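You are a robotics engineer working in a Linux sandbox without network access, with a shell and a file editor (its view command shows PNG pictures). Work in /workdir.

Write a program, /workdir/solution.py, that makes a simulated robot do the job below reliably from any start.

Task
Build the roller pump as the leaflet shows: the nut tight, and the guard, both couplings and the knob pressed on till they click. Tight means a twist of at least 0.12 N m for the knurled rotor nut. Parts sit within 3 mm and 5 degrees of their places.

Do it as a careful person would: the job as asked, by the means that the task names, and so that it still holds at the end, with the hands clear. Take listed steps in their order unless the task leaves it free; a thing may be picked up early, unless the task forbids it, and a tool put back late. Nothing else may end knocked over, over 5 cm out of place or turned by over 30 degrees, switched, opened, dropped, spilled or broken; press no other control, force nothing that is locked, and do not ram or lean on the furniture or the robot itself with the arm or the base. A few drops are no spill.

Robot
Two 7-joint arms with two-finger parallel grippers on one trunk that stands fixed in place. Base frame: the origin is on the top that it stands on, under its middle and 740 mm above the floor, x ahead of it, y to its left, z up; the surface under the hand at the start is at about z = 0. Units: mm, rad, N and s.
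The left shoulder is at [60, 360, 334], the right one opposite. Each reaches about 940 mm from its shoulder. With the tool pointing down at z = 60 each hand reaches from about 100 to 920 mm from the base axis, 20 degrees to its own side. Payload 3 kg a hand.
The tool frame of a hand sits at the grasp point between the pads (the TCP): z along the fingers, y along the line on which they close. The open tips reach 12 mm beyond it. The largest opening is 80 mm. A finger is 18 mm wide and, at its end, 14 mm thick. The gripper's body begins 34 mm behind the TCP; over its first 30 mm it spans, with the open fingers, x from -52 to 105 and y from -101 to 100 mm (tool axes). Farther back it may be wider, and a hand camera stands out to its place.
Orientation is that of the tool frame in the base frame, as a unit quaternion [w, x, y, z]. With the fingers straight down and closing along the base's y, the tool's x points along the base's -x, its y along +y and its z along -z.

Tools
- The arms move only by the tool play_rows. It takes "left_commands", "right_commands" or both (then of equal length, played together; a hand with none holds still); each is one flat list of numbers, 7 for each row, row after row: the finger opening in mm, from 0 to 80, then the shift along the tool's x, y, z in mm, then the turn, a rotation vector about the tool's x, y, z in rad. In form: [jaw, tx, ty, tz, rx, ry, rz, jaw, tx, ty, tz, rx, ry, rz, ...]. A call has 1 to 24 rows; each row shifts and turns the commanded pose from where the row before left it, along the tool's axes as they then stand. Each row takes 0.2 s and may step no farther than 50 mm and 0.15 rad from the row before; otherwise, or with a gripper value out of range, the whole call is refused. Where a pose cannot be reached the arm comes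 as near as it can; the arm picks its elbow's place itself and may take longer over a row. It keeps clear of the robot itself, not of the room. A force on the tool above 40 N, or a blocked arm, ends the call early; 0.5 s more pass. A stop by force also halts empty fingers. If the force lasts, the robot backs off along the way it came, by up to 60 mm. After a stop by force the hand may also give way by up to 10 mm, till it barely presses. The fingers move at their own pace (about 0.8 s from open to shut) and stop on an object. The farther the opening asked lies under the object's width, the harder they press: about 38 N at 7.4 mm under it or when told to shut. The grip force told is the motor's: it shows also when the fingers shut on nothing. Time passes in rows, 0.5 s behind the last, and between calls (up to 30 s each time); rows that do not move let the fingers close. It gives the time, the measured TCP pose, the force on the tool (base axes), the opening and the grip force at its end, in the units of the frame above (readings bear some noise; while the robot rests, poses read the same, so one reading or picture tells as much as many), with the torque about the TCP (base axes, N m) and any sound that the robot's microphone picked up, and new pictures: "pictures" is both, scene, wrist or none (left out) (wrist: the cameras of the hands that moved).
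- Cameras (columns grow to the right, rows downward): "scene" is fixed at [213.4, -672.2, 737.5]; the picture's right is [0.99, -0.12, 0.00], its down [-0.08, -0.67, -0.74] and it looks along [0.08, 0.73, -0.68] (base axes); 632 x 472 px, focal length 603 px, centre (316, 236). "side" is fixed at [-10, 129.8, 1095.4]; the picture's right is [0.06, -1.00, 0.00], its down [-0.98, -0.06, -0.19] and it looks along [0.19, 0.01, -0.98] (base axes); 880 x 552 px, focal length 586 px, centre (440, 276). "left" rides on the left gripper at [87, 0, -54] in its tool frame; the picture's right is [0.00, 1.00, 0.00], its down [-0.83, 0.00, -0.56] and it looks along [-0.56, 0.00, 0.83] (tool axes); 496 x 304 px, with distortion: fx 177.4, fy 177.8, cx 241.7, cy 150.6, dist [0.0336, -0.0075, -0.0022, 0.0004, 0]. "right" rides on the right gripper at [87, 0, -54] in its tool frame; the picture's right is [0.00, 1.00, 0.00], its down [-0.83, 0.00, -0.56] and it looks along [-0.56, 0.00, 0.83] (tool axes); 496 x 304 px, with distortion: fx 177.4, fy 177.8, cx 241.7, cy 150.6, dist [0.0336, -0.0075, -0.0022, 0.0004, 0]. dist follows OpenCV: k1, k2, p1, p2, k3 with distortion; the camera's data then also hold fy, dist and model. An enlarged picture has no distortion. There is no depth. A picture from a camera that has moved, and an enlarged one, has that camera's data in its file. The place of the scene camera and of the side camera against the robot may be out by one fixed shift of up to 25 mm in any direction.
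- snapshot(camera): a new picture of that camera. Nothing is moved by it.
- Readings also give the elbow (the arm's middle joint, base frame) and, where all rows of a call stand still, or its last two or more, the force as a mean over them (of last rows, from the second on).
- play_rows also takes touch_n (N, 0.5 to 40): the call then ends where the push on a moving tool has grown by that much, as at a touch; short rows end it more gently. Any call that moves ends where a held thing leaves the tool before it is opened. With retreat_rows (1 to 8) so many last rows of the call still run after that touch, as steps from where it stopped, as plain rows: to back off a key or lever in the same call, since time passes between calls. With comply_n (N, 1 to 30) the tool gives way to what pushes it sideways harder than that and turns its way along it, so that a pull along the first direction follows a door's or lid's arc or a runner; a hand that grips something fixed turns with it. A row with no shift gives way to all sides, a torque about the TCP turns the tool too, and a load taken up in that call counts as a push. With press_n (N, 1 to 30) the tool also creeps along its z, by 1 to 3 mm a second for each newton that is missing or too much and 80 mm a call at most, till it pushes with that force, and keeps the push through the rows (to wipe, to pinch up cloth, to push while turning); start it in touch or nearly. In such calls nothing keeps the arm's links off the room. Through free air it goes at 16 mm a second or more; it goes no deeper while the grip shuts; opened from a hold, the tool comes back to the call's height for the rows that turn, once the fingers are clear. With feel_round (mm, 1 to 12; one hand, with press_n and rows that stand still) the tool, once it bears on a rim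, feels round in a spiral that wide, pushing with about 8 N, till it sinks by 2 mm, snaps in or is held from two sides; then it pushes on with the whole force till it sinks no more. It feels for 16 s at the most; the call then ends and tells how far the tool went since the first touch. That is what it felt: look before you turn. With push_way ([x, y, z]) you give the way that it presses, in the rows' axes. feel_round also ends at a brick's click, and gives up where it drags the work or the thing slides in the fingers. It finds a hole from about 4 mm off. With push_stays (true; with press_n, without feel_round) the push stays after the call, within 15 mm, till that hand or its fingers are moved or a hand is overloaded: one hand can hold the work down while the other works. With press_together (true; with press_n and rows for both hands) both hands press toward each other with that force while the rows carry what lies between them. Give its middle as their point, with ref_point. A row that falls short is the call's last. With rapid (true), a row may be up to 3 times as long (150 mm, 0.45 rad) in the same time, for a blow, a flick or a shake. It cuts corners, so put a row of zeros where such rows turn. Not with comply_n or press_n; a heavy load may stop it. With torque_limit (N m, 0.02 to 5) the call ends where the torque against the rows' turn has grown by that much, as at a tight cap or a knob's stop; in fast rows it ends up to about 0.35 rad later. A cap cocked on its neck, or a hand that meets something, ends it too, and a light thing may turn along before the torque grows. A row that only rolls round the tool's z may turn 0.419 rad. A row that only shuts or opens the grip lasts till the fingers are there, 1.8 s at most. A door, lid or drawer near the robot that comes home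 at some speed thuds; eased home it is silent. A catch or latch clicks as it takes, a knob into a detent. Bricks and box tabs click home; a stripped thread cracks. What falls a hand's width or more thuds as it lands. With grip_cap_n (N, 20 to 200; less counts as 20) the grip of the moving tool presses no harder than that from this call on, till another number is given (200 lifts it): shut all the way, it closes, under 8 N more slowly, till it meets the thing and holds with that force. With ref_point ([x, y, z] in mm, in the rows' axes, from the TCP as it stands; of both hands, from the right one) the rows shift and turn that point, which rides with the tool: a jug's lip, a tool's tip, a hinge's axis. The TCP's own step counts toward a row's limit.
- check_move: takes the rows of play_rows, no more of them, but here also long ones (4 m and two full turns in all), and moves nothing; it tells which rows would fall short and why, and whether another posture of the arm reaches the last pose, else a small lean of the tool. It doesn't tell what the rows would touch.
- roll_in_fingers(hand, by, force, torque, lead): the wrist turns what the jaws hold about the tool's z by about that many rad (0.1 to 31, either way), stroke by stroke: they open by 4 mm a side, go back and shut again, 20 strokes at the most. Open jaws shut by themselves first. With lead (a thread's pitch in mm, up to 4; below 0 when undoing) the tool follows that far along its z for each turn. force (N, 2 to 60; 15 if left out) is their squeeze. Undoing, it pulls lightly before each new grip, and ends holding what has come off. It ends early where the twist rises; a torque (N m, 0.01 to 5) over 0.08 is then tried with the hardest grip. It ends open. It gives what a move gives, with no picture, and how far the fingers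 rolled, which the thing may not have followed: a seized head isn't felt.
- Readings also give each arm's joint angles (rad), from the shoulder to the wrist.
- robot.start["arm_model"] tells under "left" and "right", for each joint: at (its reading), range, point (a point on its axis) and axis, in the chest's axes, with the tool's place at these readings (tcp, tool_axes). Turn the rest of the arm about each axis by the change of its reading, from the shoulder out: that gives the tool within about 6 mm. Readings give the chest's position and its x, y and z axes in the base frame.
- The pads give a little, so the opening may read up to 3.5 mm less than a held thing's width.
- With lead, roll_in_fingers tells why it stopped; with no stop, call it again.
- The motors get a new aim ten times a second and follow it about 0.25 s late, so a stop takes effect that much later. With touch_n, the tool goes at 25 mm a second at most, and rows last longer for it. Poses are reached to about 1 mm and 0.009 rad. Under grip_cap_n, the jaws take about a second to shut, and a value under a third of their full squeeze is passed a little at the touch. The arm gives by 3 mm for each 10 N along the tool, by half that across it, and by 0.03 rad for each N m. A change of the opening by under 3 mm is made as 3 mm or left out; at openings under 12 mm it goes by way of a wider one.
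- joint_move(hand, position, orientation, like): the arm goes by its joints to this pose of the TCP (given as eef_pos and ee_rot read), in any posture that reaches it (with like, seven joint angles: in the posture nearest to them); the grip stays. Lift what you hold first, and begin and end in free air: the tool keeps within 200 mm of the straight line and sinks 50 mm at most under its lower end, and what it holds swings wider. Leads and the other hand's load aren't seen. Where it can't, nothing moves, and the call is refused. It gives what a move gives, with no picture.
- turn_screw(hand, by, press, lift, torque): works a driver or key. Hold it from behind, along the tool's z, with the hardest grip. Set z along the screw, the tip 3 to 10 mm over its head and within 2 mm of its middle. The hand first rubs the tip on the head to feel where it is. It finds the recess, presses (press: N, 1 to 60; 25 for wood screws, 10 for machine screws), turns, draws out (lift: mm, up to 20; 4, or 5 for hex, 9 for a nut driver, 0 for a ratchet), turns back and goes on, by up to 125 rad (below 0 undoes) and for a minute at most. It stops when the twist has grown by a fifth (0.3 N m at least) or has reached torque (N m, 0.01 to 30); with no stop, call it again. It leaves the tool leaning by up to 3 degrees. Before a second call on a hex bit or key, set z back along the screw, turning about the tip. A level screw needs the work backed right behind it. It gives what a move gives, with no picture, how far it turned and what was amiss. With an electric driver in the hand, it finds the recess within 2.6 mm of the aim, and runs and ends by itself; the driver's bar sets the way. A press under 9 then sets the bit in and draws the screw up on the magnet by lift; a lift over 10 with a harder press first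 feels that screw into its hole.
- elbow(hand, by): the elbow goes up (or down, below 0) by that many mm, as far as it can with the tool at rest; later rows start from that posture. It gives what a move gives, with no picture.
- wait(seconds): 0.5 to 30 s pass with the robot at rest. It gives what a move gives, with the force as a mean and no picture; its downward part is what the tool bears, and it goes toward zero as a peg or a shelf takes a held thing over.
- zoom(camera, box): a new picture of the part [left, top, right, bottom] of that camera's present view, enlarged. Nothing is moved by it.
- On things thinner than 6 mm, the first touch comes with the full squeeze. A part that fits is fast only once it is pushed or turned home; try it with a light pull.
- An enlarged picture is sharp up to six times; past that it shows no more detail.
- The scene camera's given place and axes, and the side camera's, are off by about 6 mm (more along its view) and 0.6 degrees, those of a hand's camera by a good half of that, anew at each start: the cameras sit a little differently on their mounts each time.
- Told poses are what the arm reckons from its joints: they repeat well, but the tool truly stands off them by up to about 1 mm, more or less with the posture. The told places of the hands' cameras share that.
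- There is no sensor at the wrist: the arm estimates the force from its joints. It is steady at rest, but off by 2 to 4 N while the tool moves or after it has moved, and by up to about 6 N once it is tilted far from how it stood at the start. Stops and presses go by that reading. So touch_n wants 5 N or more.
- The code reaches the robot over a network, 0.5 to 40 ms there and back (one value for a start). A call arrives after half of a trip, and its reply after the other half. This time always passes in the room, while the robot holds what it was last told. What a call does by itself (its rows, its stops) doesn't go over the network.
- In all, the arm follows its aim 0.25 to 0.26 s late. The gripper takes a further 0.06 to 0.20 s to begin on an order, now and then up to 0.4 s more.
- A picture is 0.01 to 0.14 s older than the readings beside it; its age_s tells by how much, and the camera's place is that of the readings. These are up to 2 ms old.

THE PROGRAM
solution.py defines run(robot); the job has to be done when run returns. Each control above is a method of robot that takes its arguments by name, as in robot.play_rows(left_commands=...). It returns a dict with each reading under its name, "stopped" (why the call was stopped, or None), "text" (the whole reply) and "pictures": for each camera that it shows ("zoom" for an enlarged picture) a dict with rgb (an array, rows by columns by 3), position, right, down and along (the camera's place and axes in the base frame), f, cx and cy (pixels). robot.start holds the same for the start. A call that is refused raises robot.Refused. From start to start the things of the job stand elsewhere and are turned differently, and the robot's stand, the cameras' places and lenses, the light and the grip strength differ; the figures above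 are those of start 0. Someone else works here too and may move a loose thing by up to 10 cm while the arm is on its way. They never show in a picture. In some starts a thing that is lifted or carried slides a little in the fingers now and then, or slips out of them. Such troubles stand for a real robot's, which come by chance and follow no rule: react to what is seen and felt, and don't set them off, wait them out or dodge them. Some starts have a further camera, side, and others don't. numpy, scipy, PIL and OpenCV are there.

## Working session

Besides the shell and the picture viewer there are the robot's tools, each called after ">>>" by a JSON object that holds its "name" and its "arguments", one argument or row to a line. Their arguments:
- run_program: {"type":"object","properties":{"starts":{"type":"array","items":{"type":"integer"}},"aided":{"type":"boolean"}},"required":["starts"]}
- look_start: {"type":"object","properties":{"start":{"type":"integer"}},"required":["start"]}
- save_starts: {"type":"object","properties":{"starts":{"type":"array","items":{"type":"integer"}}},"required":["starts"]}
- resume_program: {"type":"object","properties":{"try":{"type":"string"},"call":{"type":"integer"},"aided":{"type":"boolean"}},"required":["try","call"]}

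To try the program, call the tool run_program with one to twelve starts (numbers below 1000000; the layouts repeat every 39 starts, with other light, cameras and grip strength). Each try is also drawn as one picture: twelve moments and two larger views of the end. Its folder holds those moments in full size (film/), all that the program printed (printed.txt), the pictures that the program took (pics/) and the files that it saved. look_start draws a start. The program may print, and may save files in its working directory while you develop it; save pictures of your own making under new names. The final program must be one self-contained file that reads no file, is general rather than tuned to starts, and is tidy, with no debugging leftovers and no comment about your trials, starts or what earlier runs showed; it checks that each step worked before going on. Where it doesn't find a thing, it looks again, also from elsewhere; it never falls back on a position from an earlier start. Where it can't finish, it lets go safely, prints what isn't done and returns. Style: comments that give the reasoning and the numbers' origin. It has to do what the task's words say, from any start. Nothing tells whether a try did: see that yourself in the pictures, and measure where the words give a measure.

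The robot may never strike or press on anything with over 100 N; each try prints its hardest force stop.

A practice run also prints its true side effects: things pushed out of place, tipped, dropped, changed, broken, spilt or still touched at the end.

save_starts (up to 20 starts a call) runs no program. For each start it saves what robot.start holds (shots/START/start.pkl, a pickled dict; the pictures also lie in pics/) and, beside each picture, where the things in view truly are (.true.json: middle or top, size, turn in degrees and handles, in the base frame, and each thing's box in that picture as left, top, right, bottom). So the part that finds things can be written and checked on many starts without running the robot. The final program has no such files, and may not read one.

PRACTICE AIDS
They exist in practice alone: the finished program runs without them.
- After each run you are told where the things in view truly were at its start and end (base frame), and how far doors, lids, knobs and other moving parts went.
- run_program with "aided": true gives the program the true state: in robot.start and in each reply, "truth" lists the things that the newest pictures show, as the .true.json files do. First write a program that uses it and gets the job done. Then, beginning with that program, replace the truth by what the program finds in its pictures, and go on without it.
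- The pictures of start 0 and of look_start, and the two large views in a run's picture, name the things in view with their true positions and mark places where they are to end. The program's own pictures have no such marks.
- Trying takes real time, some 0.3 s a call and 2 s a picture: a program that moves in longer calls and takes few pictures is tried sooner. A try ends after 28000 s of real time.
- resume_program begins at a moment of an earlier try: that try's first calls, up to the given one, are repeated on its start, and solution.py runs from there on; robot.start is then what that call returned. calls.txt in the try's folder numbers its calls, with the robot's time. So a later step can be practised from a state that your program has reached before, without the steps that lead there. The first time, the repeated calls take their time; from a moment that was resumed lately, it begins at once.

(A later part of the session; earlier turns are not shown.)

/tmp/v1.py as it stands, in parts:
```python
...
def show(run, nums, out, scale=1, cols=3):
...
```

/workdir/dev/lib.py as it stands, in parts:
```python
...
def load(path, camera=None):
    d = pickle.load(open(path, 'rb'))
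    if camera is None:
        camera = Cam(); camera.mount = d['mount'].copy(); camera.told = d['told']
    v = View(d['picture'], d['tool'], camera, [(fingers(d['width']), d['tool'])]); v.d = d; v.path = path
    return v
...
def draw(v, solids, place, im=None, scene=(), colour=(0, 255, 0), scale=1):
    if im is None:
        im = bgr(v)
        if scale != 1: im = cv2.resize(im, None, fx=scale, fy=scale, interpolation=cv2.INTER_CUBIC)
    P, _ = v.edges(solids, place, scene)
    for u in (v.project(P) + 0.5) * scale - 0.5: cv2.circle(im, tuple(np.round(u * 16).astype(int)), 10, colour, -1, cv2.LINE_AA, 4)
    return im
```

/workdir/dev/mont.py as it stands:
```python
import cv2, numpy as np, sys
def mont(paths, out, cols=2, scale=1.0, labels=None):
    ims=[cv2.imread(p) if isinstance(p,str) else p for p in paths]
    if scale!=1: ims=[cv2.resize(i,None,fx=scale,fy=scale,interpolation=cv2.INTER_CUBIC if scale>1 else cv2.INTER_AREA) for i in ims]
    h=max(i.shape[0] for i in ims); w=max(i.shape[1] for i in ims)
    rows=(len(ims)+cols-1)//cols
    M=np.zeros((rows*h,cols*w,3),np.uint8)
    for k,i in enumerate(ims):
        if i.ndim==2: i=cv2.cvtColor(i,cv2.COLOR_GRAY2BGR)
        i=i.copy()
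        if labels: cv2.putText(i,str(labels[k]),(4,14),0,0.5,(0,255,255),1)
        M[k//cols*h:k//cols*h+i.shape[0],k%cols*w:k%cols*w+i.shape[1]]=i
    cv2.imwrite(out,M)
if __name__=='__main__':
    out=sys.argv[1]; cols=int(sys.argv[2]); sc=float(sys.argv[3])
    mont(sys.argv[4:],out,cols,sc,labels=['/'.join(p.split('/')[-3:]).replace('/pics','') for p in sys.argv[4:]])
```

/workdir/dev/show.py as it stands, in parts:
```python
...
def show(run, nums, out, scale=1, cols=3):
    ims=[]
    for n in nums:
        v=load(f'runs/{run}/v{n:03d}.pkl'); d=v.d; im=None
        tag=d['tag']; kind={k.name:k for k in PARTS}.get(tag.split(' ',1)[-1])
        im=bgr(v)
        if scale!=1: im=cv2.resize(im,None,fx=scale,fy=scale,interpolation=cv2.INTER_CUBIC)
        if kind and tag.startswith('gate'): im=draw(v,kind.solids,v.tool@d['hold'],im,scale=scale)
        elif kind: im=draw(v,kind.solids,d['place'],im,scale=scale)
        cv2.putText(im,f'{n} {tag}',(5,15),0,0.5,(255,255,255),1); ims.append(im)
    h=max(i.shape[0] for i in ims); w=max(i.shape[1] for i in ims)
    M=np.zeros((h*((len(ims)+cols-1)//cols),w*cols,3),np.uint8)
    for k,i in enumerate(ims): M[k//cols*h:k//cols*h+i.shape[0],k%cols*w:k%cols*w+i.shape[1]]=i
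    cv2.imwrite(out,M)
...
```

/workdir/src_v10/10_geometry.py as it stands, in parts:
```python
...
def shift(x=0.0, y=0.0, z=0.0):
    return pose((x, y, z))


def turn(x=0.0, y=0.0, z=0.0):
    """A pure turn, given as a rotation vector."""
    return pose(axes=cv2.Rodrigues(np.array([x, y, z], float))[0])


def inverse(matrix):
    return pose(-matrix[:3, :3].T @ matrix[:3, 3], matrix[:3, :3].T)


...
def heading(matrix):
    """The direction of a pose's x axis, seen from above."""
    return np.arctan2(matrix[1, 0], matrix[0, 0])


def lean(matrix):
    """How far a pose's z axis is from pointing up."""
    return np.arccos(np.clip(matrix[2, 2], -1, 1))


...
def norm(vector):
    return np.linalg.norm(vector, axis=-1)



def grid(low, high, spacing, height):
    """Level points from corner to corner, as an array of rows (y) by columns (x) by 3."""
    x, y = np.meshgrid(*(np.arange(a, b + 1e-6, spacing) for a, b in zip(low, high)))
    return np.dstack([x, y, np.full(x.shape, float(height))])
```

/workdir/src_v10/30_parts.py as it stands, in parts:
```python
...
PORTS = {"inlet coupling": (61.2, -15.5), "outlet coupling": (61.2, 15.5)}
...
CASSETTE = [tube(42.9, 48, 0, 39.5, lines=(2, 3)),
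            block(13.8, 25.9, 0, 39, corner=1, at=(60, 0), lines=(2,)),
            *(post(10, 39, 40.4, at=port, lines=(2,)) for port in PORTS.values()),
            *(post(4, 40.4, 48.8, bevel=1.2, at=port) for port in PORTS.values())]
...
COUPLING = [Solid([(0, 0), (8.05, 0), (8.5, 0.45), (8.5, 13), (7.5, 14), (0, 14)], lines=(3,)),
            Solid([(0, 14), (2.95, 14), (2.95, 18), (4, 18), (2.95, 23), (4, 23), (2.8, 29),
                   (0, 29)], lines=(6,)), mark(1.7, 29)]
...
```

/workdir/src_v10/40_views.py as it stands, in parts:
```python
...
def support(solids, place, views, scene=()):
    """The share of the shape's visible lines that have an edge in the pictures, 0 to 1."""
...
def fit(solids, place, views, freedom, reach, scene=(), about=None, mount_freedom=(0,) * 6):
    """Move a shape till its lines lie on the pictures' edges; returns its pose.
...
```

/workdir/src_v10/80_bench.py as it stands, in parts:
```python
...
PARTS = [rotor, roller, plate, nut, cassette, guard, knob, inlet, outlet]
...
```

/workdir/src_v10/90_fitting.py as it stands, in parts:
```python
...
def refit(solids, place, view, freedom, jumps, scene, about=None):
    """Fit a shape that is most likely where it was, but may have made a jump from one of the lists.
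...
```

View /tmp/show.png

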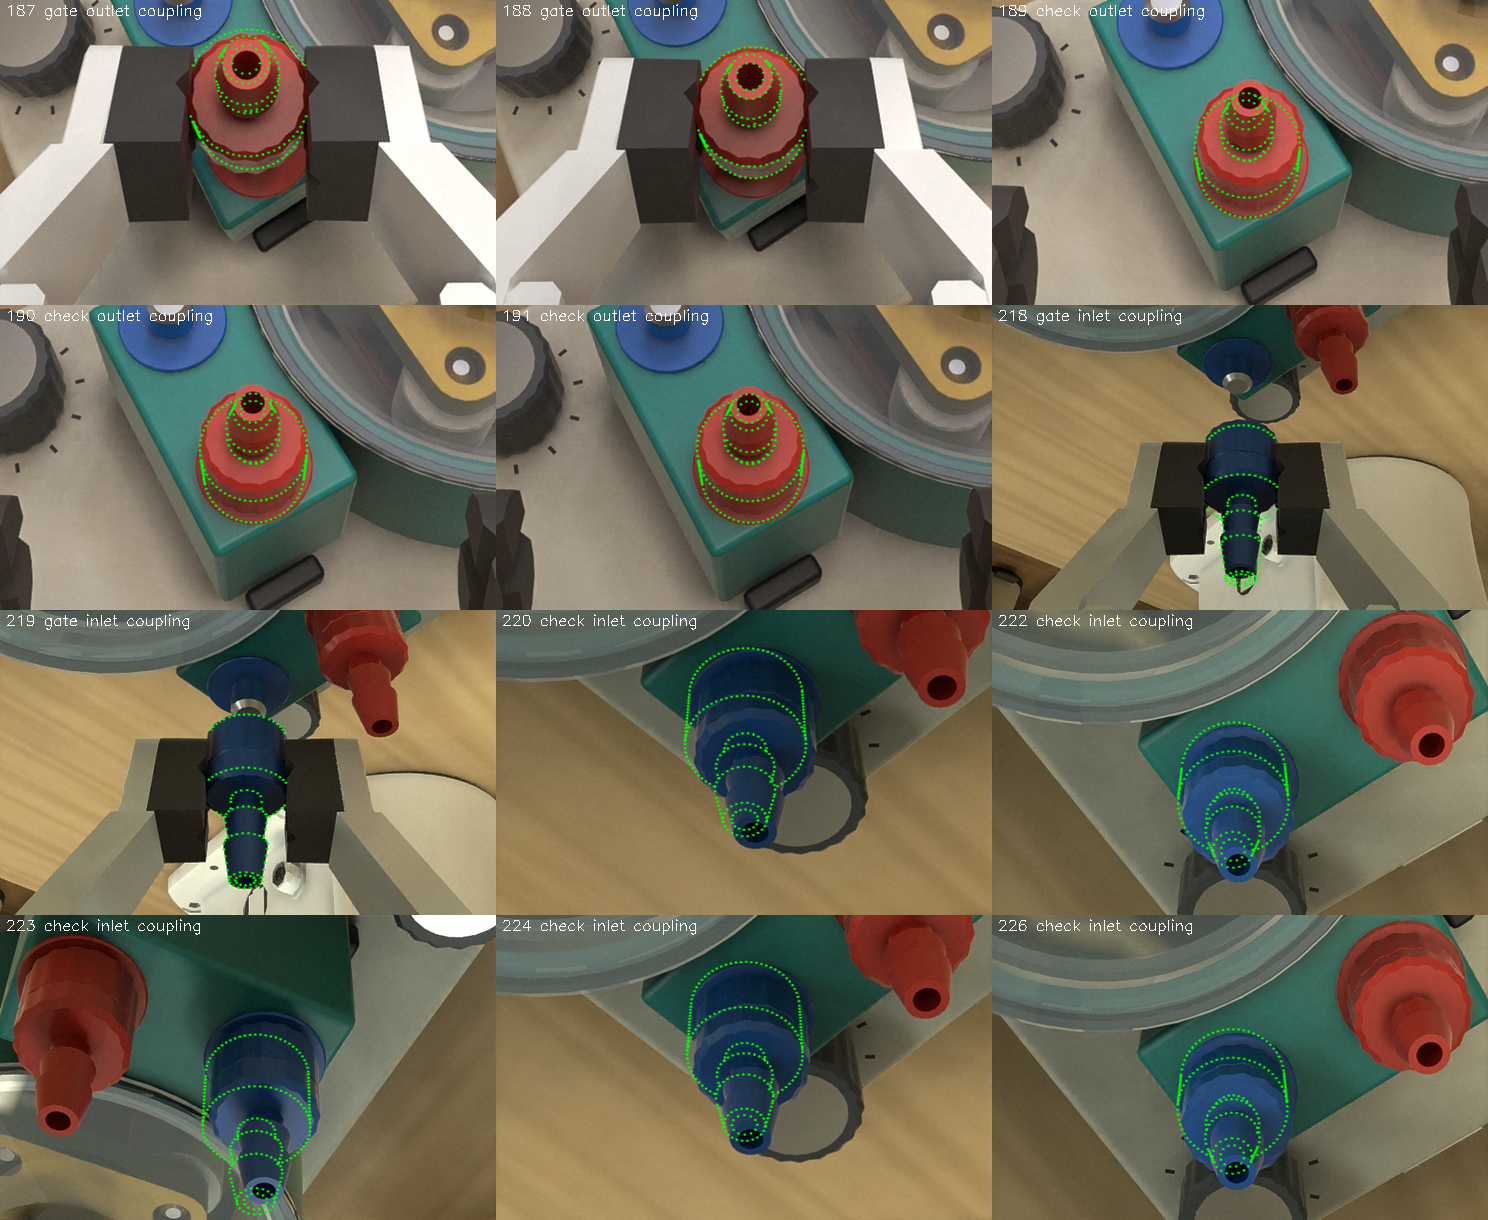

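```bash
cd /workdir; export OMP_NUM_THREADS=1; cat dev/dump.py | head -90; cat > /tmp/t1.py <<'EOF'
exec(open('/workdir/dev/lib.py').read())
run='054_start86'
import glob
print(sorted(glob.glob(f'runs/{run}/state*.pkl')))
EOF
python3 /tmp/t1.py; grep calibrated runs/054_start86/log.txt
```

```text
import pickle, time, os, sys
np.set_printoptions(precision=2, suppress=True, linewidth=200)
_DUMPS = [0]; TAG = ['']; _T0 = time.time(); STATE = {}
def DUMP(arm, view, picture, **extra):
    _DUMPS[0] += 1
    pickle.dump(dict(picture=picture, tool=view.tool, mount=arm.camera.mount, told=arm.camera.told, side=arm.side, width=arm.width, tag=TAG[0], joints=arm.joints, **STATE, **extra), open(f'v{_DUMPS[0]:03d}.pkl', 'wb'))
    view.number = _DUMPS[0]
def note(*args):
    args = [f'{a:.2f}' if isinstance(a, float) else a for a in args]
    with open('log.txt', 'a') as f: print(f'[{time.time() - _T0:.0f}s v{_DUMPS[0]}]', *args, file=f)
def SHORT(text):
    return ' | '.join(l.strip() for l in text.split('\n') if l.strip() and not l.startswith(('left_', 'right_', 'chest', 'clock')))[:420]
import re as _re
def SHORT(text):
    text = _re.sub(r"(left|right) joints allow a turn[^\n]*", '', text)
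    text = _re.sub(r"stops so far[^\n]*", '', text)
    text = _re.sub(r"; the commanded pose [^\n]*", '', text).replace('the force on the tool changed by as much as was asked', 'touch').replace('stopped in row', 'stop')
    return ' | '.join(l.strip() for l in text.split('\n') if l.strip() and not l.startswith(('left_', 'right_', 'chest', 'clock')))[:300]
class Proxy:
    def __init__(self, robot):
        self._robot, self.calls, self.start, self.Refused = robot, 0, robot.start, robot.Refused
    def __getattr__(self, name):
        def call(**kw):
            self.calls += 1
            reply = getattr(self._robot, name)(**kw)
            text = SHORT(reply['text'])
            if name not in ('zoom', 'check_move', 'snapshot') and text:
                side = kw.get('hand') or ('left' if 'left_commands' in kw else 'right')
                note(f'    #{self.calls}', name, reply.get(side + '_eef_pos'), text)
            if name not in ('zoom', 'check_move', 'snapshot'):
                side = kw.get('hand') or ('left' if 'left_commands' in kw else 'right')
                rows = np.reshape(kw.get(side + '_commands', [0] * 7), (-1, 7))
                with open('trace.txt', 'a') as f: print(self.calls, name[:4], side[0], len(rows), rows[:, 1:4].sum(0), reply[side + '_eef_pos'], 'F', reply.get(side + '_mean force', reply[side + '_force']), 'w', reply[side + '_gripper_width'], rows[-1, 0].round(1), 'q', np.round(reply[side + '_joint angles'], 2), text[:90], file=f)
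            if name == 'check_move' and STATE.get('why') and 'fall short' in text: note('    check', text)
            return reply
        return call
def CHECKPOINT(job, k):
    things = lambda ts: [(t.kind.name, t.place, t.score) for t in ts]
    state = dict(calls=job.robot.calls, k=k, fixed=[p for _, p in job.fixed[1:]], base=[job.base[a] for a in job.arms], loose=things(job.loose), built=things(job.built), bare=job.bare, busy=job.busy and job.busy.side,
                 arms=[dict(mount=a.camera.mount, told=a.camera.told, aim=a.aim, jaw=a.jaw) for a in job.arms], start=job.robot.start and {
                     **{n: v for n, v in job.robot.start.items() if n != 'pictures'}, 'pictures': {s: {**job.robot.start['pictures'][s], 'rgb': np.zeros((304, 496, 0))} for s in ('left', 'right')}})
    pickle.dump(state, open(f'state{k:02d}.pkl', 'wb'))
def RESTORE(robot, blob):
    import base64
    state = pickle.loads(base64.b64decode(blob)); proxy = Proxy(robot); proxy.start = state['start']; proxy.calls = state['calls']
    job = Job(proxy); kinds = {k.name: k for k in [base, *PARTS]}
    reply = proxy.wait(seconds=0.5)
    job.fixed = [wall(state['fixed'])] + [(LEAFLET, p) for p in state['fixed']]
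    job.loose, job.built = ([Thing(kinds[n], p, s) for n, p, s in state[key]] for key in ('loose', 'built'))
    for arm, b, a in zip(job.arms, state['base'], state['arms']):
        job.base[arm] = b; arm.note(reply); arm.camera.mount, arm.camera.told, arm.aim, arm.jaw = a['mount'], a['told'], a['aim'], a['jaw']
    job.errand = job.arms[0], job.arms[0].aim; job.bare = state.get('bare'); job.busy = next((a for a in job.arms if a.side == state.get('busy')), None)
    return job, state['k']
['runs/054_start86/state00.pkl', 'runs/054_start86/state01.pkl', 'runs/054_start86/state02.pkl', 'runs/054_start86/state03.pkl', 'runs/054_start86/state04.pkl', 'runs/054_start86/state05.pkl', 'runs/054_start86/state06.pkl', 'runs/054_start86/state07.pkl', 'runs/054_start86/state08.pkl', 'runs/054_start86/state09.pkl', 'runs/054_start86/state10.pkl', 'runs/054_start86/state11.pkl']
[70s v16] calibrated left 6 first [ 5.94  3.75  0.77 -0.16 -2.33 -4.26] mount [ 0.34 -2.54 -4.38] [-0.05 -0.25  0.05] base [175.2  -78.27  46.85] -90.06 [0.79, 0.92, 0.84, 0.98, 0.77, 0.96]
[134s v22] calibrated right 6 first [ 5.69  3.79  0.5   3.34  4.42 -4.92] mount [ 3.07  3.71 -5.4 ] [-0.29  0.09  0.07] base [174.93 -78.32  46.87] -89.92 [0.85, 0.92, 0.87, 0.83, 0.93, 0.93]
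```

```bash
cd /workdir; cat src/40_views.py src/50_finding.py
```

```text
# ---------------------------------------------------------------------------------------------
# Pictures, and fitting a shape's edges to them
# ---------------------------------------------------------------------------------------------

class View:
    """An enlarged (so undistorted) picture of a hand camera, with the tool's pose at the time."""

    def __init__(self, picture, tool, camera, scene=()):
        self.rgb, self.tool, self.camera, self.scene = picture["rgb"], tool, camera, list(scene)
        self.focal = picture["f"]
        self.centre = np.array([picture["cx"], picture["cy"]]) - 0.5  # to pixel indices
        self.size = np.array(self.rgb.shape[1::-1])
        lab = cv2.cvtColor(self.rgb.astype(np.float32) / 255, cv2.COLOR_RGB2Lab)
        # Colour counts for more than brightness, since shadows change only the latter.
        self.lab = cv2.GaussianBlur(lab * np.float32([1, 1.5, 1.5]), (0, 0), 0.8)

    @property
    def pose(self):
        return self.tool @ self.camera.mount

    @property
    def eye(self):
        return self.pose[:3, 3]

    def depth(self, points):
        return apply(inverse(self.pose), points)[..., 2]

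    def project(self, points):
        local = apply(inverse(self.pose), points)
        return local[..., :2] / np.maximum(local[..., 2:], 1) * self.focal + self.centre

    def on_level(self, pixels, height):
        """Where the rays of these pixels meet the level plane at that height."""
        slopes = (np.asarray(pixels, float) - self.centre) / self.focal
        rays = np.concatenate([slopes, np.ones_like(slopes[..., :1])], -1) @ self.pose[:3, :3].T
        return self.eye + rays * (height - self.eye[2]) / np.minimum(rays[..., 2:], -1e-3)

    def holds(self, pixels, margin=3):
        return ((pixels > margin) & (pixels < self.size - 1 - margin)).all(-1)

    def sample(self, image, pixels):
        pixels = pixels.astype(np.float32)
        return cv2.remap(image, pixels[..., 0], pixels[..., 1], cv2.INTER_LINEAR,
                         borderMode=cv2.BORDER_REPLICATE)

    def contrast(self, pixels, step):
        """How much the colour differs a step to either side of the pixels."""
        return norm(self.sample(self.lab, pixels + step) - self.sample(self.lab, pixels - step))

    def edges(self, solids, place, scene=()):
        """Points (base frame) on the shape's visible lines, and their normals in the picture."""
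        eye = apply(inverse(place), self.eye)
        spacing = 5 * max(self.depth(place[:3, 3]), 60) / self.focal  # a point every 5 pixels
        lines = [line for solid in solids if solid.drawn for line in solid.edges(eye, spacing)]
        points = apply(place, np.vstack([line[0] for line in lines]))
        tangents = np.vstack([line[1] for line in lines]) @ place[:3, :3].T
        keep = self.holds(self.project(points))
        keep[keep] = ~hidden_by([(solids, place), *scene, *self.scene], points[keep], self.eye)
        points, tangents = points[keep], tangents[keep]
        along = self.project(points + 0.1 * tangents) - self.project(points)
        along /= norm(along)[:, None] + 1e-9
        return points, np.column_stack([-along[:, 1], along[:, 0]])

    def nearest_edges(self, points, normals, reach):
        """How far along each normal the best edge within reach (pixels) lies, and its contrast."""
        offsets = np.arange(-reach - 1, reach + 1.01, 0.5)
        line = self.project(points)[:, None] + offsets[:, None] * normals[:, None]
        aside = 1.5 * normals[:, None, ::-1] * [1, -1]
        colours = sum(self.sample(self.lab, line + k * aside) for k in (-1, 0, 1)) / 3
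        contrast = norm(colours[:, 2:] - colours[:, :-2])
        left, middle, right = contrast[:, :-2], contrast[:, 1:-1], contrast[:, 2:]
        offsets = offsets[2:-2]
        merit = np.sqrt(middle) * np.exp(-0.8 * (offsets / reach) ** 2)
        merit[(middle < left) | (middle <= right)] = 0
        best = np.arange(len(points)), merit.argmax(1)
        bend = np.minimum(left[best] - 2 * middle[best] + right[best], -1e-6)
        fine = np.clip(0.25 * (left[best] - right[best]) / bend, -0.5, 0.5)
        return offsets[best[1]] + fine, np.where(merit[best] > 0, middle[best], 0)


def support(solids, place, views, scene=()):
    """The share of the shape's visible lines that have an edge in the pictures, 0 to 1."""
    hits = []
    for view in views:
        points, normals = view.edges(solids, place, scene)
        if len(points):
            offsets, contrast = view.nearest_edges(points, normals, 3)
            found = (view.project(points) + offsets[:, None] * normals)[None]
            along = normals[:, ::-1] * [0.5, -0.5]
            crossing = view.contrast(found, along)[0]
            # Grain and wood give contrasts up to about 1. A true edge lies within 1.5 pixels,
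            # and the colour changes across it rather than along it.
            hits.append(np.clip(contrast - 0.8 - 1.5 * crossing, 0, 1)
                        * np.clip(2 - np.abs(offsets), 0, 1))
    return float(np.concatenate(hits).mean()) if sum(map(len, hits)) > 12 else 0.0


def best_of(solids, place, changes, view, blur, scene=()):
    """The pose after that one of the changes (base frame) which lays most lines on edges.

    An edge counts if it lies within `blur` (mm) of the line.
    """
    points, normals = view.edges(solids, place, scene)
    if len(points) < 5:
        return place
    pixels = view.project(apply_each(changes, points))
    across = normals * max(0.75, blur * view.focal / view.depth(place[:3, 3]))
    return changes[np.sqrt(np.minimum(view.contrast(pixels, across), 15)).mean(1).argmax()] @ place


def slide(solids, place, view, reach, scene=()):
    """The pose, shifted level by up to `reach`, that suits the picture best."""
    for span in (reach, reach / 4):
        shifts = [shift(*way) for way in grid([-span] * 2, [span] * 2, span / 8, 0).reshape(-1, 3)]
        place = best_of(solids, place, shifts, view, span / 12, scene)
    return place


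def fit(solids, place, views, freedom, reach, scene=(), about=None, mount_freedom=(0,) * 6):
    """Move a shape till its lines lie on the pictures' edges; returns its pose.

    `freedom` is how far (mm, rad) it may be off along and about its own axes, or those of the
    pose `about`; `reach` (mm) is how far edges are looked for at first. With `mount_freedom`,
    the mount of the views' camera is adjusted too.
    """
    frame = place if about is None else about
    within = inverse(frame) @ place
    spread = np.array([*freedom, *mount_freedom], float)
    free = spread > 0
    total = np.zeros(12)
    for share in (1, 0.8, 0.6, 0.4, 0.25, 0.15, 0, 0):
        rows, misses, weights, scales = [], [], [], []
        for view in views:
            points, normals = view.edges(solids, place, scene)
            if len(points) < 5:
                continue
            seen = apply(inverse(view.pose), points)
            pixels = max(2.5, share * reach * view.focal / seen[:, 2].mean())
            offsets, contrast = view.nearest_edges(points, normals, pixels)
            # How each point moves along its normal as it moves in the camera's frame.
            slope = np.column_stack([normals, -(normals * seen[:, :2]).sum(1) / seen[:, 2]])
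            slope *= view.focal / seen[:, 2:]
            own = slope @ view.pose[:3, :3].T @ frame[:3, :3]
            rows.append(np.hstack([own, np.cross(apply(inverse(frame), points), own),
                                   -slope, -np.cross(seen, slope)]))
            misses.append(offsets)
            weights.append(np.clip(contrast / 3, 0, 1) ** 2)
            scales.append(np.full(len(points), pixels))
        if not rows:
            break
        rows = np.vstack(rows)[:, free]
        misses, weights, scales = map(np.concatenate, (misses, weights, scales))
        step = np.zeros(12)
        # Neighbouring points share their errors, so each counts a tenth against the prior.
        for tolerance in (0.8, 0.5, 0.35, 0.3, 0.3):
            left = (misses - rows @ step[free]) / (tolerance * scales)
            weighted = rows.T * (0.1 * weights / (1 + left ** 2) ** 2)
            step[free] = np.linalg.solve(weighted @ rows + np.diag(spread[free] ** -2),
                                         weighted @ misses - total[free] / spread[free] ** 2)
        total += step
        frame = moved(frame, step[:6])
        place = frame @ within
        views[0].camera.mount = moved(views[0].camera.mount, step[6:])
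    return place



# ---------------------------------------------------------------------------------------------
# Finding things: patches of colour say where to look, the outline says what is there
# ---------------------------------------------------------------------------------------------

WORK_AREA = np.array([[-40.0, -640.0], [660.0, 640.0]])  # what lies beyond is out of reach

# Hue (degrees), its tolerance and least strength, in log colour ratios against the table's wood.
# Taking them against the wood cancels the camera's colour cast and exposure.
HUES = {"red": (5, 22, 0.25), "orange": (-42, 24, 0.25), "yellow": (-90, 22, 0.25),
        "teal": (168, 26, 0.22), "blue": (120, 22, 0.42)}


def shows(view, points, scene=()):
    """Which of the points lie in the picture, with nothing known in front of them."""
    seen = view.holds(view.project(points)) & (view.depth(points) > 20)
    seen[seen] = ~hidden_by([*scene, *view.scene], points[seen], view.eye)
    return seen


def colours(view, scene=()):
    """For each colour name, a picture that is 1 where the view has that colour."""
    red, green, blue = cv2.split(np.log(cv2.GaussianBlur(np.float32(view.rgb), (0, 0), 0.8) + 8))
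    tones = np.dstack([green, red - green, blue - green])
    table = grid(*WORK_AREA, 12, 0).reshape(-1, 3)
    table = table[shows(view, table, scene)]
    wood = view.sample(tones, view.project(table)[None])[0] if len(table) > 9 else tones[::9, ::9]
    light, warm, cool = cv2.split(tones - np.median(wood.reshape(-1, 3), 0))
    hue, strength = np.degrees(np.arctan2(cool, warm)), np.hypot(warm, cool)
    masks = {name: (np.abs(wrap(hue - middle, 360)) < tolerance) & (strength > least)
             for name, (middle, tolerance, least) in HUES.items()}
    masks["dark"] = (light < -0.5) & (strength < 0.42) & (cool > -0.03)
    # Wood is warm, so whatever has no colour of its own looks bluish beside it.
    bluish = (np.abs(hue - 115) < 35) & (strength > 0.065) & (strength < 0.42)
    masks["grey"] = masks["dark"] | bluish
    masks["not wood"] = masks["dark"] | (strength > 0.09)
    return {name: np.float32(mask) for name, mask in masks.items()}


def patches(view, mask, band):
    """Middles of the patches in a mask that fill the band and stand free of their surroundings."""
    inner, outer, height = band
    corners = view.on_level(view.size * [[0, 0], [0, 1], [1, 0], [1, 1]], height)[:, :2]
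    low, high = np.maximum(corners.min(0), WORK_AREA[0]), np.minimum(corners.max(0), WORK_AREA[1])
    if (high - low < 4).any():
        return []
    points = grid(low, high, 2, height)
    pixels = view.project(points)
    flat = view.sample(mask, pixels) * view.holds(pixels)
    distance = norm(grid([-outer - 9] * 2, [outer + 9] * 2, 2, 0))
    inside = (distance >= inner) & (distance <= outer)
    beside = (distance <= outer + 9) & ((distance < inner - 3) | (distance > outer + 3))
    merit = cv2.filter2D(flat, -1, np.float32(inside / inside.sum() - beside / beside.sum()))
    merit = cv2.GaussianBlur(merit, (0, 0), 1)
    peaks = (merit > 0.15) & (merit == cv2.dilate(merit, np.ones((int(outer) | 1,) * 2)))
    return points[peaks][np.argsort(-merit[peaks])] - height * UP


def filled(view, mask, kind, places):
    """For each pose of the part, the share of it that falls on the mask, or may do so unseen."""
    pixels = view.project(apply_each(places, kind.cloud))
    return np.where(view.holds(pixels), view.sample(mask, pixels), 0.35).mean(1)


def settle(kind, place, view, reach, scene=()):
    """Fit a part that may slide and turn on the level face it rests on; returns a Thing."""
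    place = slide(kind.solids, place, view, reach, scene)
    pivot = shift(*apply(place, [0, 0, kind.height / 2]))
    turns = kind.period or Thing(kind, place).lying
    freedom = 3, 3, 0, 0, 0, 0.15 if turns else 0
    reach = 2 + kind.radius / 25 if turns else 0.6
    place = fit(kind.solids, place, [view], freedom, reach, scene, about=pivot)
    return Thing(kind, place, support(kind.solids, place, [view], scene))


def recognise(kind, view, masks, spot, scene=()):
    """The part of this kind that best explains the patch at the spot, or None."""
    # Blurred by a millimetre, a patch is filled best by a pose that is centred on it.
    mask, found = cv2.GaussianBlur(masks[kind.colour], (0, 0), view.focal / view.depth(spot)), []
    for rest in kind.rests:
        period = WHOLE if Thing(kind, rest).lying else kind.period
        yaws = np.arange(0, period, 0.1) if period else [0]
        slack = max(4, kind.radius / 8)
        spots = (spot + grid([-slack] * 2, [slack] * 2, slack / 3, 0)).reshape(-1, 3)
        places = np.array([turn(z=yaw) @ rest for yaw in yaws])[:, None].repeat(len(spots), 1)
        places[..., :3, 3] += spots
        places = places.reshape(-1, 4, 4)
        shares = filled(view, mask, kind, places)
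        if shares.max() > 0.2:
            thing = settle(kind, places[shares.argmax()], view, slack, scene)
            in_view = view.holds(view.project(apply(thing.place, kind.cloud)))
            thing.score *= 0.7 + 0.3 * in_view.mean()
            thing.score *= 1 if rest is kind.rests[0] else 0.8  # in doubt, it rests as usual
            found.append(thing)
    return max(found, key=lambda thing: thing.score, default=None)


def sightings(kinds, views, scene=()):
    """All parts of these kinds that the views may show on the table, some of them doubtful.

    Big parts come first, so that their ports and pins aren't taken for small parts.
    """
    masks, scene, found = [colours(view, scene) for view in views], list(scene), []
    for kind in sorted(kinds, key=lambda kind: -kind.radius):
        seen = []
        for view, mask in zip(views, masks):
            spots = np.reshape(patches(view, mask[kind.colour], kind.band), (-1, 3))
            hidden = hidden_by([*scene, *view.scene], spots + kind.band[2] * UP, view.eye)
            seen += [recognise(kind, view, mask, spot, scene) for spot in spots[~hidden][:10]]
        # What would stand inside or on top of something known is a detail of that, such as a bolt.
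        seen = distinct(thing for thing in seen if thing and thing.score > 0.4
                        and gap(scene, thing.middle * [[1, 1, 1], [1, 1, 0]]).min() > 3.5)
        if kind.radius > 30 and seen and seen[0].score > 0.6:
            seen = seen[:1]  # there is only one of each of the big parts
            scene.append((kind.solids, seen[0].place))
        found += seen
    return distinct(found)


def distinct(things):
    """The best of those sightings that would stand in each other's place."""
    kept = []
    for thing in sorted(things, key=lambda thing: -thing.score):
        if all(norm(thing.middle - other.middle) > 15 for other in kept):
            kept.append(thing)
    return kept


# A leaflet is an A3 sheet that leans back by 138 mm over its height of 265 mm. Its frame lies in
# the middle of its lower edge, with x up the face and z out of it. It slides at a touch too light
# to be felt, so its solid is 6 mm too big all round, which is how well it is located.
LEAFLET = [block(155, 216, -90, 6, at=(150, 0))]
LEAFLET_LEAN = turn(y=-np.arctan2(265, 138))


def find_leaflets(views):
    """Poses of the leaflets: 420 mm of lower edge, with paper behind it and wood before it."""
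    across = np.arange(-200, 201, 20)
    paper = apply(LEAFLET_LEAN, [(x, y, 0) for x in (5, 14) for y in across])
    front = [(x, y, 0) for x in (-14, -5) for y in across]
    ends = apply(LEAFLET_LEAN, [(x, side * y, 0) for x in (4, 9) for y in (220, 235, 250)
                                for side in (-1, 1)])
    points = grid((250, -1200), (800, 1200), 4, 0)
    votes = np.zeros(points.shape[:2], np.float32)
    for view in views:
        seen = shows(view, points.reshape(-1, 3)).reshape(votes.shape)
        votes += (2 * view.sample(colours(view)["not wood"], view.project(points)) - 1) * seen
    votes = np.clip(votes, -1, 1)
    merits, yaws = [], np.arange(-0.3, 0.31, 0.03)
    for yaw in yaws:
        kernel = np.zeros((141, 141), np.float32)
        for probes, weight in ((paper, 0.5), (front, -0.35), (ends, -0.15)):
            cells = np.round(apply(turn(z=yaw), probes) / 4).astype(int) + 70
            np.add.at(kernel, (cells[:, 1], cells[:, 0]), weight / len(cells))
        merits.append(cv2.filter2D(votes, -1, kernel, borderType=cv2.BORDER_CONSTANT))
    merits, found = np.array(merits) * (np.abs(points[..., 0] - 490) < 120), []
    while merits.max() > 0.45:
        k, row, column = np.unravel_index(merits.argmax(), merits.shape)
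        found.append(upright(*points[row, column], yaws[k]) @ LEAFLET_LEAN)
        merits[:, max(row - 90, 0):row + 90] = 0
    return found


def wall(leaflets):
    """The wall behind the table: beyond the leaflets' props, which are 200 mm deep."""
    x = max((place[0, 3] + 200 for place in leaflets), default=620)
    return [block(500, 2000, 0, 2000)], shift(x + 500)


# What stands of the robot itself on the table: the camera mast, and each arm's foot and column.
FOOT = [block(80, 80, 0, 15, at=(-80, 0)), block(22, 95, 0, 15, corner=15),
        block(75, 60, 0, 110, corner=30, at=(-75, 0)), post(76, 0, 100), post(60, 100, 334)]
ROBOT = [([post(48, 0, 55), post(32, 55, 126), block(75, 20, 90, 102, 12, at=(-17, 0))], pose()),
         ([post(24, 0, 900)], shift(z=100) @ turn(y=-0.2)),
         (FOOT, shift(60, 360)), (FOOT, shift(60, -360))]
```

```bash
cd /workdir; export OMP_NUM_THREADS=1; cat > /tmp/t1.py <<'EOF'
exec(open('/workdir/dev/lib.py').read())
run='054_start86'
st=pickle.load(open(f'runs/{run}/state11.pkl','rb'))
for n,p,s in st['built']: print(n,p[:3,3],np.degrees(heading(p)))
ims=[]
for n in (218,219,220,221,222,223,224,225,226):
    v=load(f'runs/{run}/v{n:03d}.pkl'); b=st['base'][0 if v.d['side']=='left' else 1]
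    cas=[p for nm,p,s in st['built'] if nm=='cassette'][0]
    P=b@cas
    im=draw(v,CASSETTE,P,scene=[(COUPLING,P@shift(61.2,15.5,40.4)),(COUPLING,P@shift(61.2,-15.5,40.4))])
    im=draw(v,COUPLING,P@shift(61.2,15.5,40.4),im,colour=(0,255,255))
    if n>219: im=draw(v,COUPLING,P@shift(61.2,-15.5,40.4),im,colour=(0,255,255))
    if n>219:
        pl=P@shift(61.2,-15.5,40.4)
        f=fit(COUPLING,pl,[v],(0.3,0.3,2,0.02,0.02,0),1.0)
        print(n,support(COUPLING,pl,[v]),(inverse(pl)@f)[:3,3],np.degrees(lean(f)),support(COUPLING,f,[v]),(inverse(pl)@v.d['place'])[:3,3])
    cv2.putText(im,f'{n}',(5,15),0,0.5,(255,255,255),1); ims.append(im)
M=np.vstack([np.hstack(ims[i:i+3]) for i in range(0,9,3)])
cv2.imwrite('/tmp/show.png',M)
EOF
python3 /tmp/t1.py
```

```text
pump base [0. 0. 0.] 0.0
rotor [-0.   0.   1.5] 179.91604861788952
roller [-17.55 -16.44   9.5 ] 28.127981047987447
roller [ 17.01 -16.99   9.5 ] 60.036329030703946
roller [17.78 16.18  9.5 ] 12.305263796886395
roller [-15.77  18.15   9.5 ] -19.00826155787473
plate [-0.   0.  28.1] 89.9160486178895
nut [-0.  -0.  36.1] 30.000000000000018
cassette [0. 0. 0.] -7.541500029567144e-16
guard [-0.  -0.  35.2] 45.0000000000001
knob [ 94. -36.   2.] 60.00000000000002
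outlet coupling [61.2 15.5 40.4] -119.99999999999994
220 0.12076838474818312 [0.39 0.28 0.91] 0.516349363726921 0.5994952485705597 [-1.25  0.34 -0.2 ]
221 0.11374073771786762 [ 0.07 -0.01 -0.01] 0.1653462486740821 0.13066883324701145 [-1.25  0.34 -0.2 ]
222 0.23428785977102945 [0.24 0.11 2.01] 0.3224674527600954 0.783346536448924 [-1.25  0.34 -0.2 ]
223 0.26554319817411237 [ 0.06 -0.13 -0.16] 0.1565595763332856 0.309937220477181 [-1.25  0.34 -0.2 ]
224 0.21786336594750616 [0.21 0.09 1.29] 0.08661716235019755 0.6652559715388845 [-1.25  0.34 -0.2 ]
225 0.07763752065710304 [ 0.16 -0.02 -0.12] 0.35917783086750793 0.1489427057494045 [-1.25  0.34 -0.2 ]
226 0.22950645440337974 [ 0.08  0.19 -0.15] 0.10266752364464517 0.3237606322592944 [-1.25  0.34 -0.2 ]
```

View /tmp/show.png

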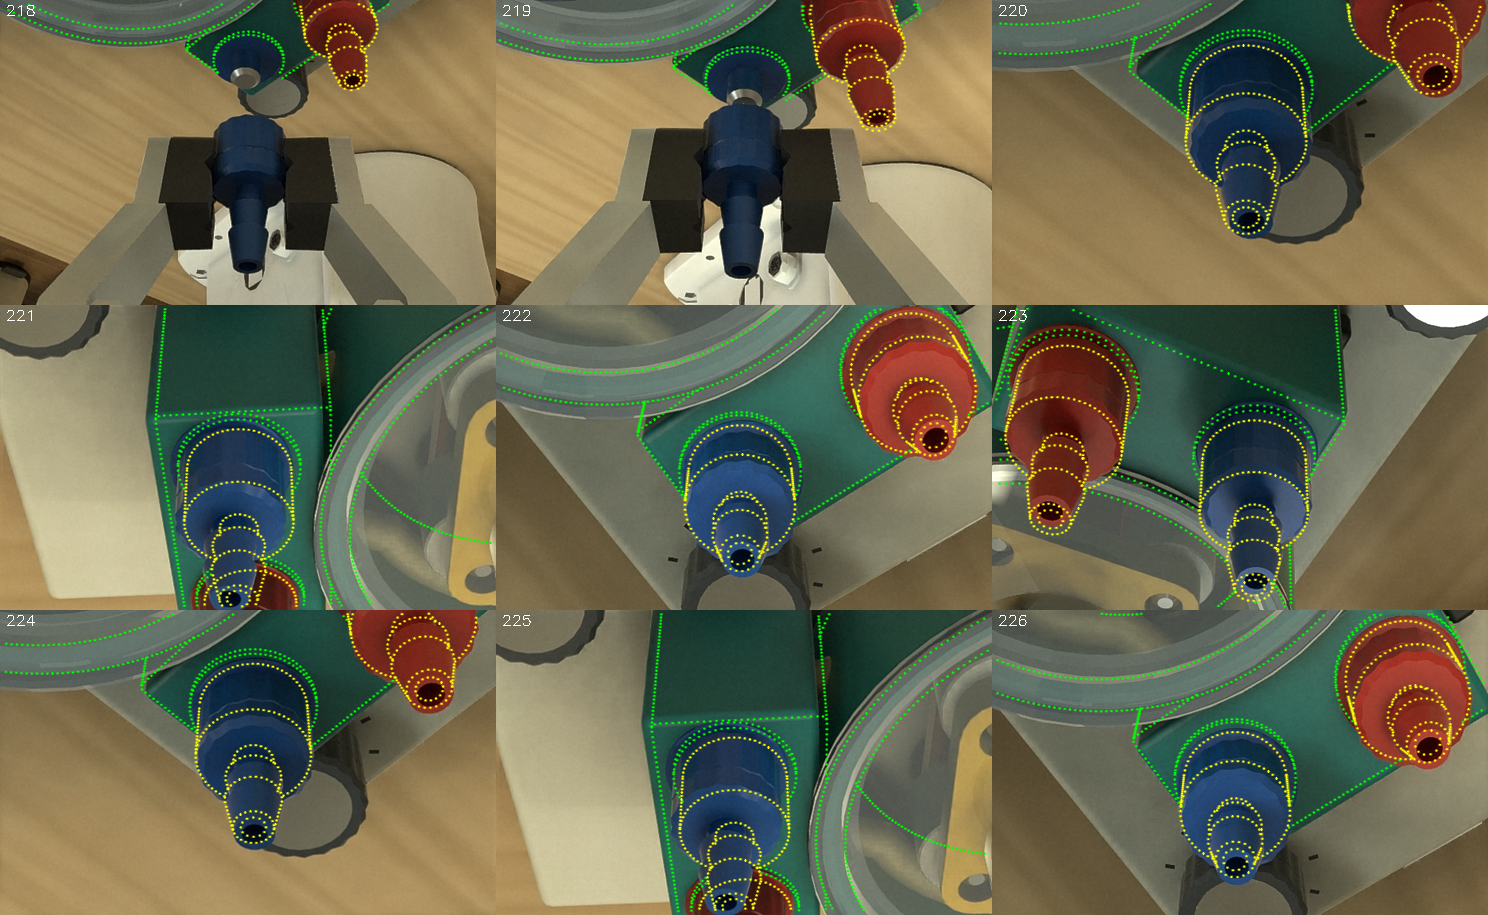

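```bash
cd /workdir; export OMP_NUM_THREADS=1; cat > /tmp/t2.py <<'EOF'
exec(open('/workdir/dev/lib.py').read())
for d in sorted(glob.glob('runs/05[014]_start*')):
    if not os.path.exists(d+'/state11.pkl'): continue
    st=pickle.load(open(d+'/state11.pkl','rb'))
    cas=[p for nm,p,s in st['built'] if nm=='cassette'][0]
    kinds={k.name:k for k in [base,*PARTS]}
    for p in sorted(glob.glob(d+'/v*.pkl'))[-45:]:
        dd=pickle.load(open(p,'rb'))
        if dd['tag'] not in ('check outlet coupling','check inlet coupling'): continue
        v=load(p); b=st['base'][0 if v.d['side']=='left' else 1]
        kind=kinds[dd['tag'][6:]]
        scene=[(kinds[n].solids,b@q) for n,q,s in st['built'] if n not in('cassette',kind.name) and not (kind is outlet and n=='inlet coupling')]
        P=b@cas; seat=shift(*PORTS[kind.name],40.4)
        old=shift(*(dd['place'][:3,3]-(P@seat)[:3,3]))@P
        out=[]
        def insp(H):
            o=H@seat; gate=8.4
            jumps=[[shift(z=z) for z in np.arange(-3,gate,0.5)]]
            tip,slants=shift(*(shift(z=gate)@o)[:3,3]),grid((-0.3,-0.3),(0.3,0.3),0.05,0)
            jumps.append([tip@turn(*s)@inverse(tip)@r for s in slants.reshape(-1,3) for r in jumps[0][::2]])
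            pl,sc=refit(kind.solids,o,v,(0.3,0.3,2,0.02,0.02,0),jumps,scene+[(CASSETTE,H)])
            return f'z{(inverse(o)@pl)[2,3]:5.2f} l{np.degrees(lean(pl)):4.1f} s{sc:.2f}'
        sc2=scene+[(kind.solids,P@seat)]
        places=[fit(CASSETTE,s,[v],(0.7,0.7,0.3,0,0,0.003),1.5,sc2) for s in (old,P)]
        sup=[support(CASSETTE,q,[v],sc2) for q in places]
        H=places[int(np.argmax(sup))]
        ax=np.degrees(np.arccos(((v.eye-dd['place'][:3,3])/norm(v.eye-dd['place'][:3,3]))[2]))
        print(d[5:],p[-8:-4],kind.name[:3],f'view{ax:3.0f}','old',insp(old),'| new',insp(H),(H-old)[:3,3],np.round(sup,2))
EOF
python3 /tmp/t2.py
```

```text
050_start41 v092 out view 25 old z 0.71 l 0.2 s0.86 | new z 0.50 l 0.3 s0.85 [-0.35 -0.04  0.04] [0.69 0.73]
050_start41 v133 inl view 32 old z 0.90 l 0.2 s0.76 | new z 0.42 l 0.2 s0.75 [-0.17 -0.3   0.09] [0.61 0.58]
050_start43 v104 out view 68 old z-0.18 l 0.6 s0.84 | new z-0.02 l 0.7 s0.82 [ 0.17 -0.37 -0.07] [0.62 0.59]
050_start43 v121 inl view 14 old z-0.55 l 0.4 s0.69 | new z 0.35 l 0.2 s0.71 [-0.24 -0.47 -0.05] [0.78 0.78]
050_start44 v116 out view 65 old z-0.25 l 0.3 s0.89 | new z-0.03 l 0.6 s0.83 [ 0.05 -0.49 -0.13] [0.5  0.49]
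050_start44 v145 inl view 33 old z 0.50 l 0.7 s0.67 | new z 0.37 l 0.4 s0.71 [-0.42  0.38  0.01] [0.54 0.5 ]
050_start54 v116 out view 76 old z 0.79 l 0.6 s0.86 | new z 0.60 l 0.5 s0.87 [-0.22 -0.01  0.17] [0.64 0.64]
050_start54 v133 inl view 32 old z 1.42 l 1.2 s0.80 | new z 1.10 l 1.1 s0.80 [ 0.17 -0.1   0.23] [0.76 0.76]
050_start62 v116 out view 15 old z-0.11 l 0.2 s0.78 | new z 0.44 l 0.2 s0.79 [ 0.08 -0.2   0.01] [0.72 0.75]
050_start62 v145 inl view 34 old z 1.03 l 1.1 s0.76 | new z 0.97 l 1.1 s0.75 [ 0.    0.12 -0.05] [0.63 0.63]
050_start70 v106 out view 75 old z-0.18 l 0.5 s0.74 | new z 0.01 l 3.6 s0.85 [-0.18  0.14  0.01] [0.66 0.53]
050_start70 v123 inl view 14 old z-0.38 l 0.4 s0.26 | new z 0.66 l 0.4 s0.67 [-0.82 -2.2  -0.01] [0.23 0.79]
050_start70 v124 inl view 39 old z-1.52 l10.5 s0.22 | new z-0.59 l 0.2 s0.70 [ 0.15 -2.02  0.05] [0.27 0.48]
050_start70 v125 inl view 12 old z 0.53 l 0.4 s0.33 | new z 0.55 l 0.3 s0.71 [-0.52 -2.31 -0.  ] [0.21 0.75]
050_start70 v126 inl view 39 old z-0.51 l 1.1 s0.13 | new z-0.59 l 0.3 s0.70 [-1.01 -1.52 -0.04] [0.45 0.47]
050_start71 v092 out view 67 old z 0.06 l 0.6 s0.83 | new z-0.03 l 0.6 s0.83 [-0.1   0.06  0.05] [0.53 0.45]
050_start71 v109 inl view 17 old z 0.35 l 0.1 s0.77 | new z 0.48 l 0.2 s0.77 [ 0.07 -0.2   0.07] [0.84 0.84]
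050_start72 v116 out view 66 old z 0.64 l 0.8 s0.85 | new z 0.94 l 0.6 s0.85 [ 0.43 -0.64 -0.08] [0.65 0.58]
050_start72 v133 inl view 32 old z-0.52 l 1.0 s0.20 | new z 0.53 l 0.2 s0.72 [-0.13  1.48  0.2 ] [0.64 0.64]
050_start72 v134 inl view 37 old z-1.95 l 8.7 s0.29 | new z 0.06 l 0.4 s0.69 [-0.32  1.16 -0.13] [0.52 0.48]
050_start72 v135 inl view 14 old z-3.54 l 0.7 s0.56 | new z-0.08 l 0.1 s0.80 [ 0.1   1.39 -0.02] [0.73 0.68]
050_start72 v136 inl view 37 old z-1.62 l 9.1 s0.29 | new z 0.41 l 0.1 s0.77 [-0.26  1.25  0.28] [0.69 0.69]
050_start73 v116 out view 16 old z-0.27 l 0.5 s0.75 | new z 0.45 l 0.1 s0.79 [ 0.38 -0.02  0.01] [0.79 0.79]
050_start73 v133 inl view 34 old z 0.91 l 0.1 s0.87 | new z 0.46 l 0.2 s0.85 [ 0.31 -0.15  0.2 ] [0.76 0.75]
050_start75 v080 out view 16 old z-0.25 l 0.1 s0.75 | new z 0.40 l 0.2 s0.76 [-0.2  -0.37 -0.06] [0.83 0.83]
050_start75 v085 inl view 16 old z 0.71 l 0.1 s0.78 | new z 0.90 l 0.1 s0.79 [-0.05 -0.09  0.03] [0.82 0.83]
050_start85 v092 out view 68 old z-0.08 l 0.2 s0.75 | new z 0.40 l 0.2 s0.75 [ 0.23 -0.18 -0.41] [0.54 0.55]
050_start85 v120 inl view 35 old z 0.61 l 0.2 s0.79 | new z 0.29 l 0.2 s0.79 [0.2  0.17 0.05] [0.78 0.76]
051_start54 v117 out view 76 old z 1.29 l 0.6 s0.90 | new z 1.68 l 0.5 s0.90 [-0.02 -0.1  -0.39] [0.54 0.56]
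051_start54 v134 inl view 15 old z 0.26 l 0.2 s0.76 | new z 0.44 l 0.2 s0.77 [-0.08 -0.08 -0.03] [0.74 0.71]
051_start58 v104 out view 96 old z 0.13 l 0.3 s0.93 | new z-0.28 l 0.0 s0.93 [-0.09 -0.32  0.36] [0.79 0.69]
051_start58 v121 inl view 15 old z-0.80 l 0.8 s0.67 | new z 0.59 l 0.3 s0.76 [-0.02 -0.97  0.03] [0.82 0.81]
054_start78 v127 out view 75 old z 0.39 l 0.7 s0.75 | new z 0.53 l 0.6 s0.82 [ 0.06 -0.48 -0.08] [0.67 0.67]
054_start78 v144 inl view 15 old z 0.14 l 0.3 s0.75 | new z 0.64 l 0.2 s0.77 [ 0.03 -0.36 -0.03] [0.82 0.81]
054_start79 v116 out view 68 old z 0.15 l 0.4 s0.79 | new z 0.26 l 0.3 s0.79 [-0.03 -0.58 -0.02] [0.5  0.46]
054_start79 v145 inl view 34 old z 0.14 l 0.4 s0.63 | new z 0.30 l 0.3 s0.67 [ 0.4  -0.26  0.01] [0.51 0.5 ]
054_start84 v092 out view 22 old z 0.25 l 0.3 s0.84 | new z 0.55 l 0.3 s0.87 [ 0.26 -0.04  0.01] [0.81 0.81]
054_start84 v097 inl view 17 old z 0.08 l 0.5 s0.71 | new z 0.31 l 0.2 s0.81 [ 0.44 -0.76 -0.05] [0.66 0.66]
054_start86 v189 out view 17 old z 4.91 l 0.6 s0.64 | new z 1.40 l 0.2 s0.75 [-0.91  1.08  0.02] [0.78 0.79]
054_start86 v190 out view 17 old z 3.83 l 0.2 s0.70 | new z 0.41 l 0.2 s0.77 [-0.92  0.72  0.02] [0.75 0.74]
054_start86 v191 out view 17 old z 3.52 l 0.3 s0.69 | new z 0.39 l 0.5 s0.77 [-0.87  0.67  0.  ] [0.72 0.71]
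054_start86 v220 inl view 34 old z 0.96 l 5.6 s0.27 | new z 0.41 l 0.0 s0.69 [-0.14 -2.03  0.27] [0.13 0.52]
054_start86 v221 inl view 40 old z 8.25 l12.3 s0.15 | new z-0.34 l 0.2 s0.71 [-0.14 -2.51  0.31] [0.22 0.58]
054_start86 v222 inl view 22 old z 6.12 l 2.5 s0.45 | new z 0.50 l 0.2 s0.78 [-0.45 -2.14  0.25] [0.31 0.54]
054_start86 v223 inl view 39 old z 0.71 l 8.6 s0.32 | new z-0.55 l 0.4 s0.74 [-0.04 -2.1   0.17] [0.35 0.63]
054_start86 v224 inl view 33 old z 2.27 l 5.7 s0.35 | new z 0.44 l 0.2 s0.70 [-0.62 -1.92  0.3 ] [0.19 0.52]
054_start86 v225 inl view 39 old z 8.33 l10.4 s0.14 | new z-0.53 l 0.1 s0.73 [-0.77 -2.52  0.23] [0.2  0.63]
054_start86 v226 inl view 22 old z 5.33 l 0.9 s0.43 | new z 0.49 l 0.3 s0.79 [-0.6  -2.32  0.29] [0.3  0.52]
054_start86 v227 inl view 39 old z-0.19 l 9.2 s0.26 | new z-0.63 l 0.4 s0.74 [-0.6  -1.91  0.14] [0.3  0.61]
054_start87 v119 out view 69 old z-0.27 l 0.3 s0.84 | new z-0.07 l 0.4 s0.80 [ 0.04 -0.35 -0.15] [0.51 0.48]
054_start87 v136 inl view 33 old z 0.08 l 0.5 s0.71 | new z 0.40 l 0.2 s0.74 [0.33 0.02 0.01] [0.6  0.58]
```

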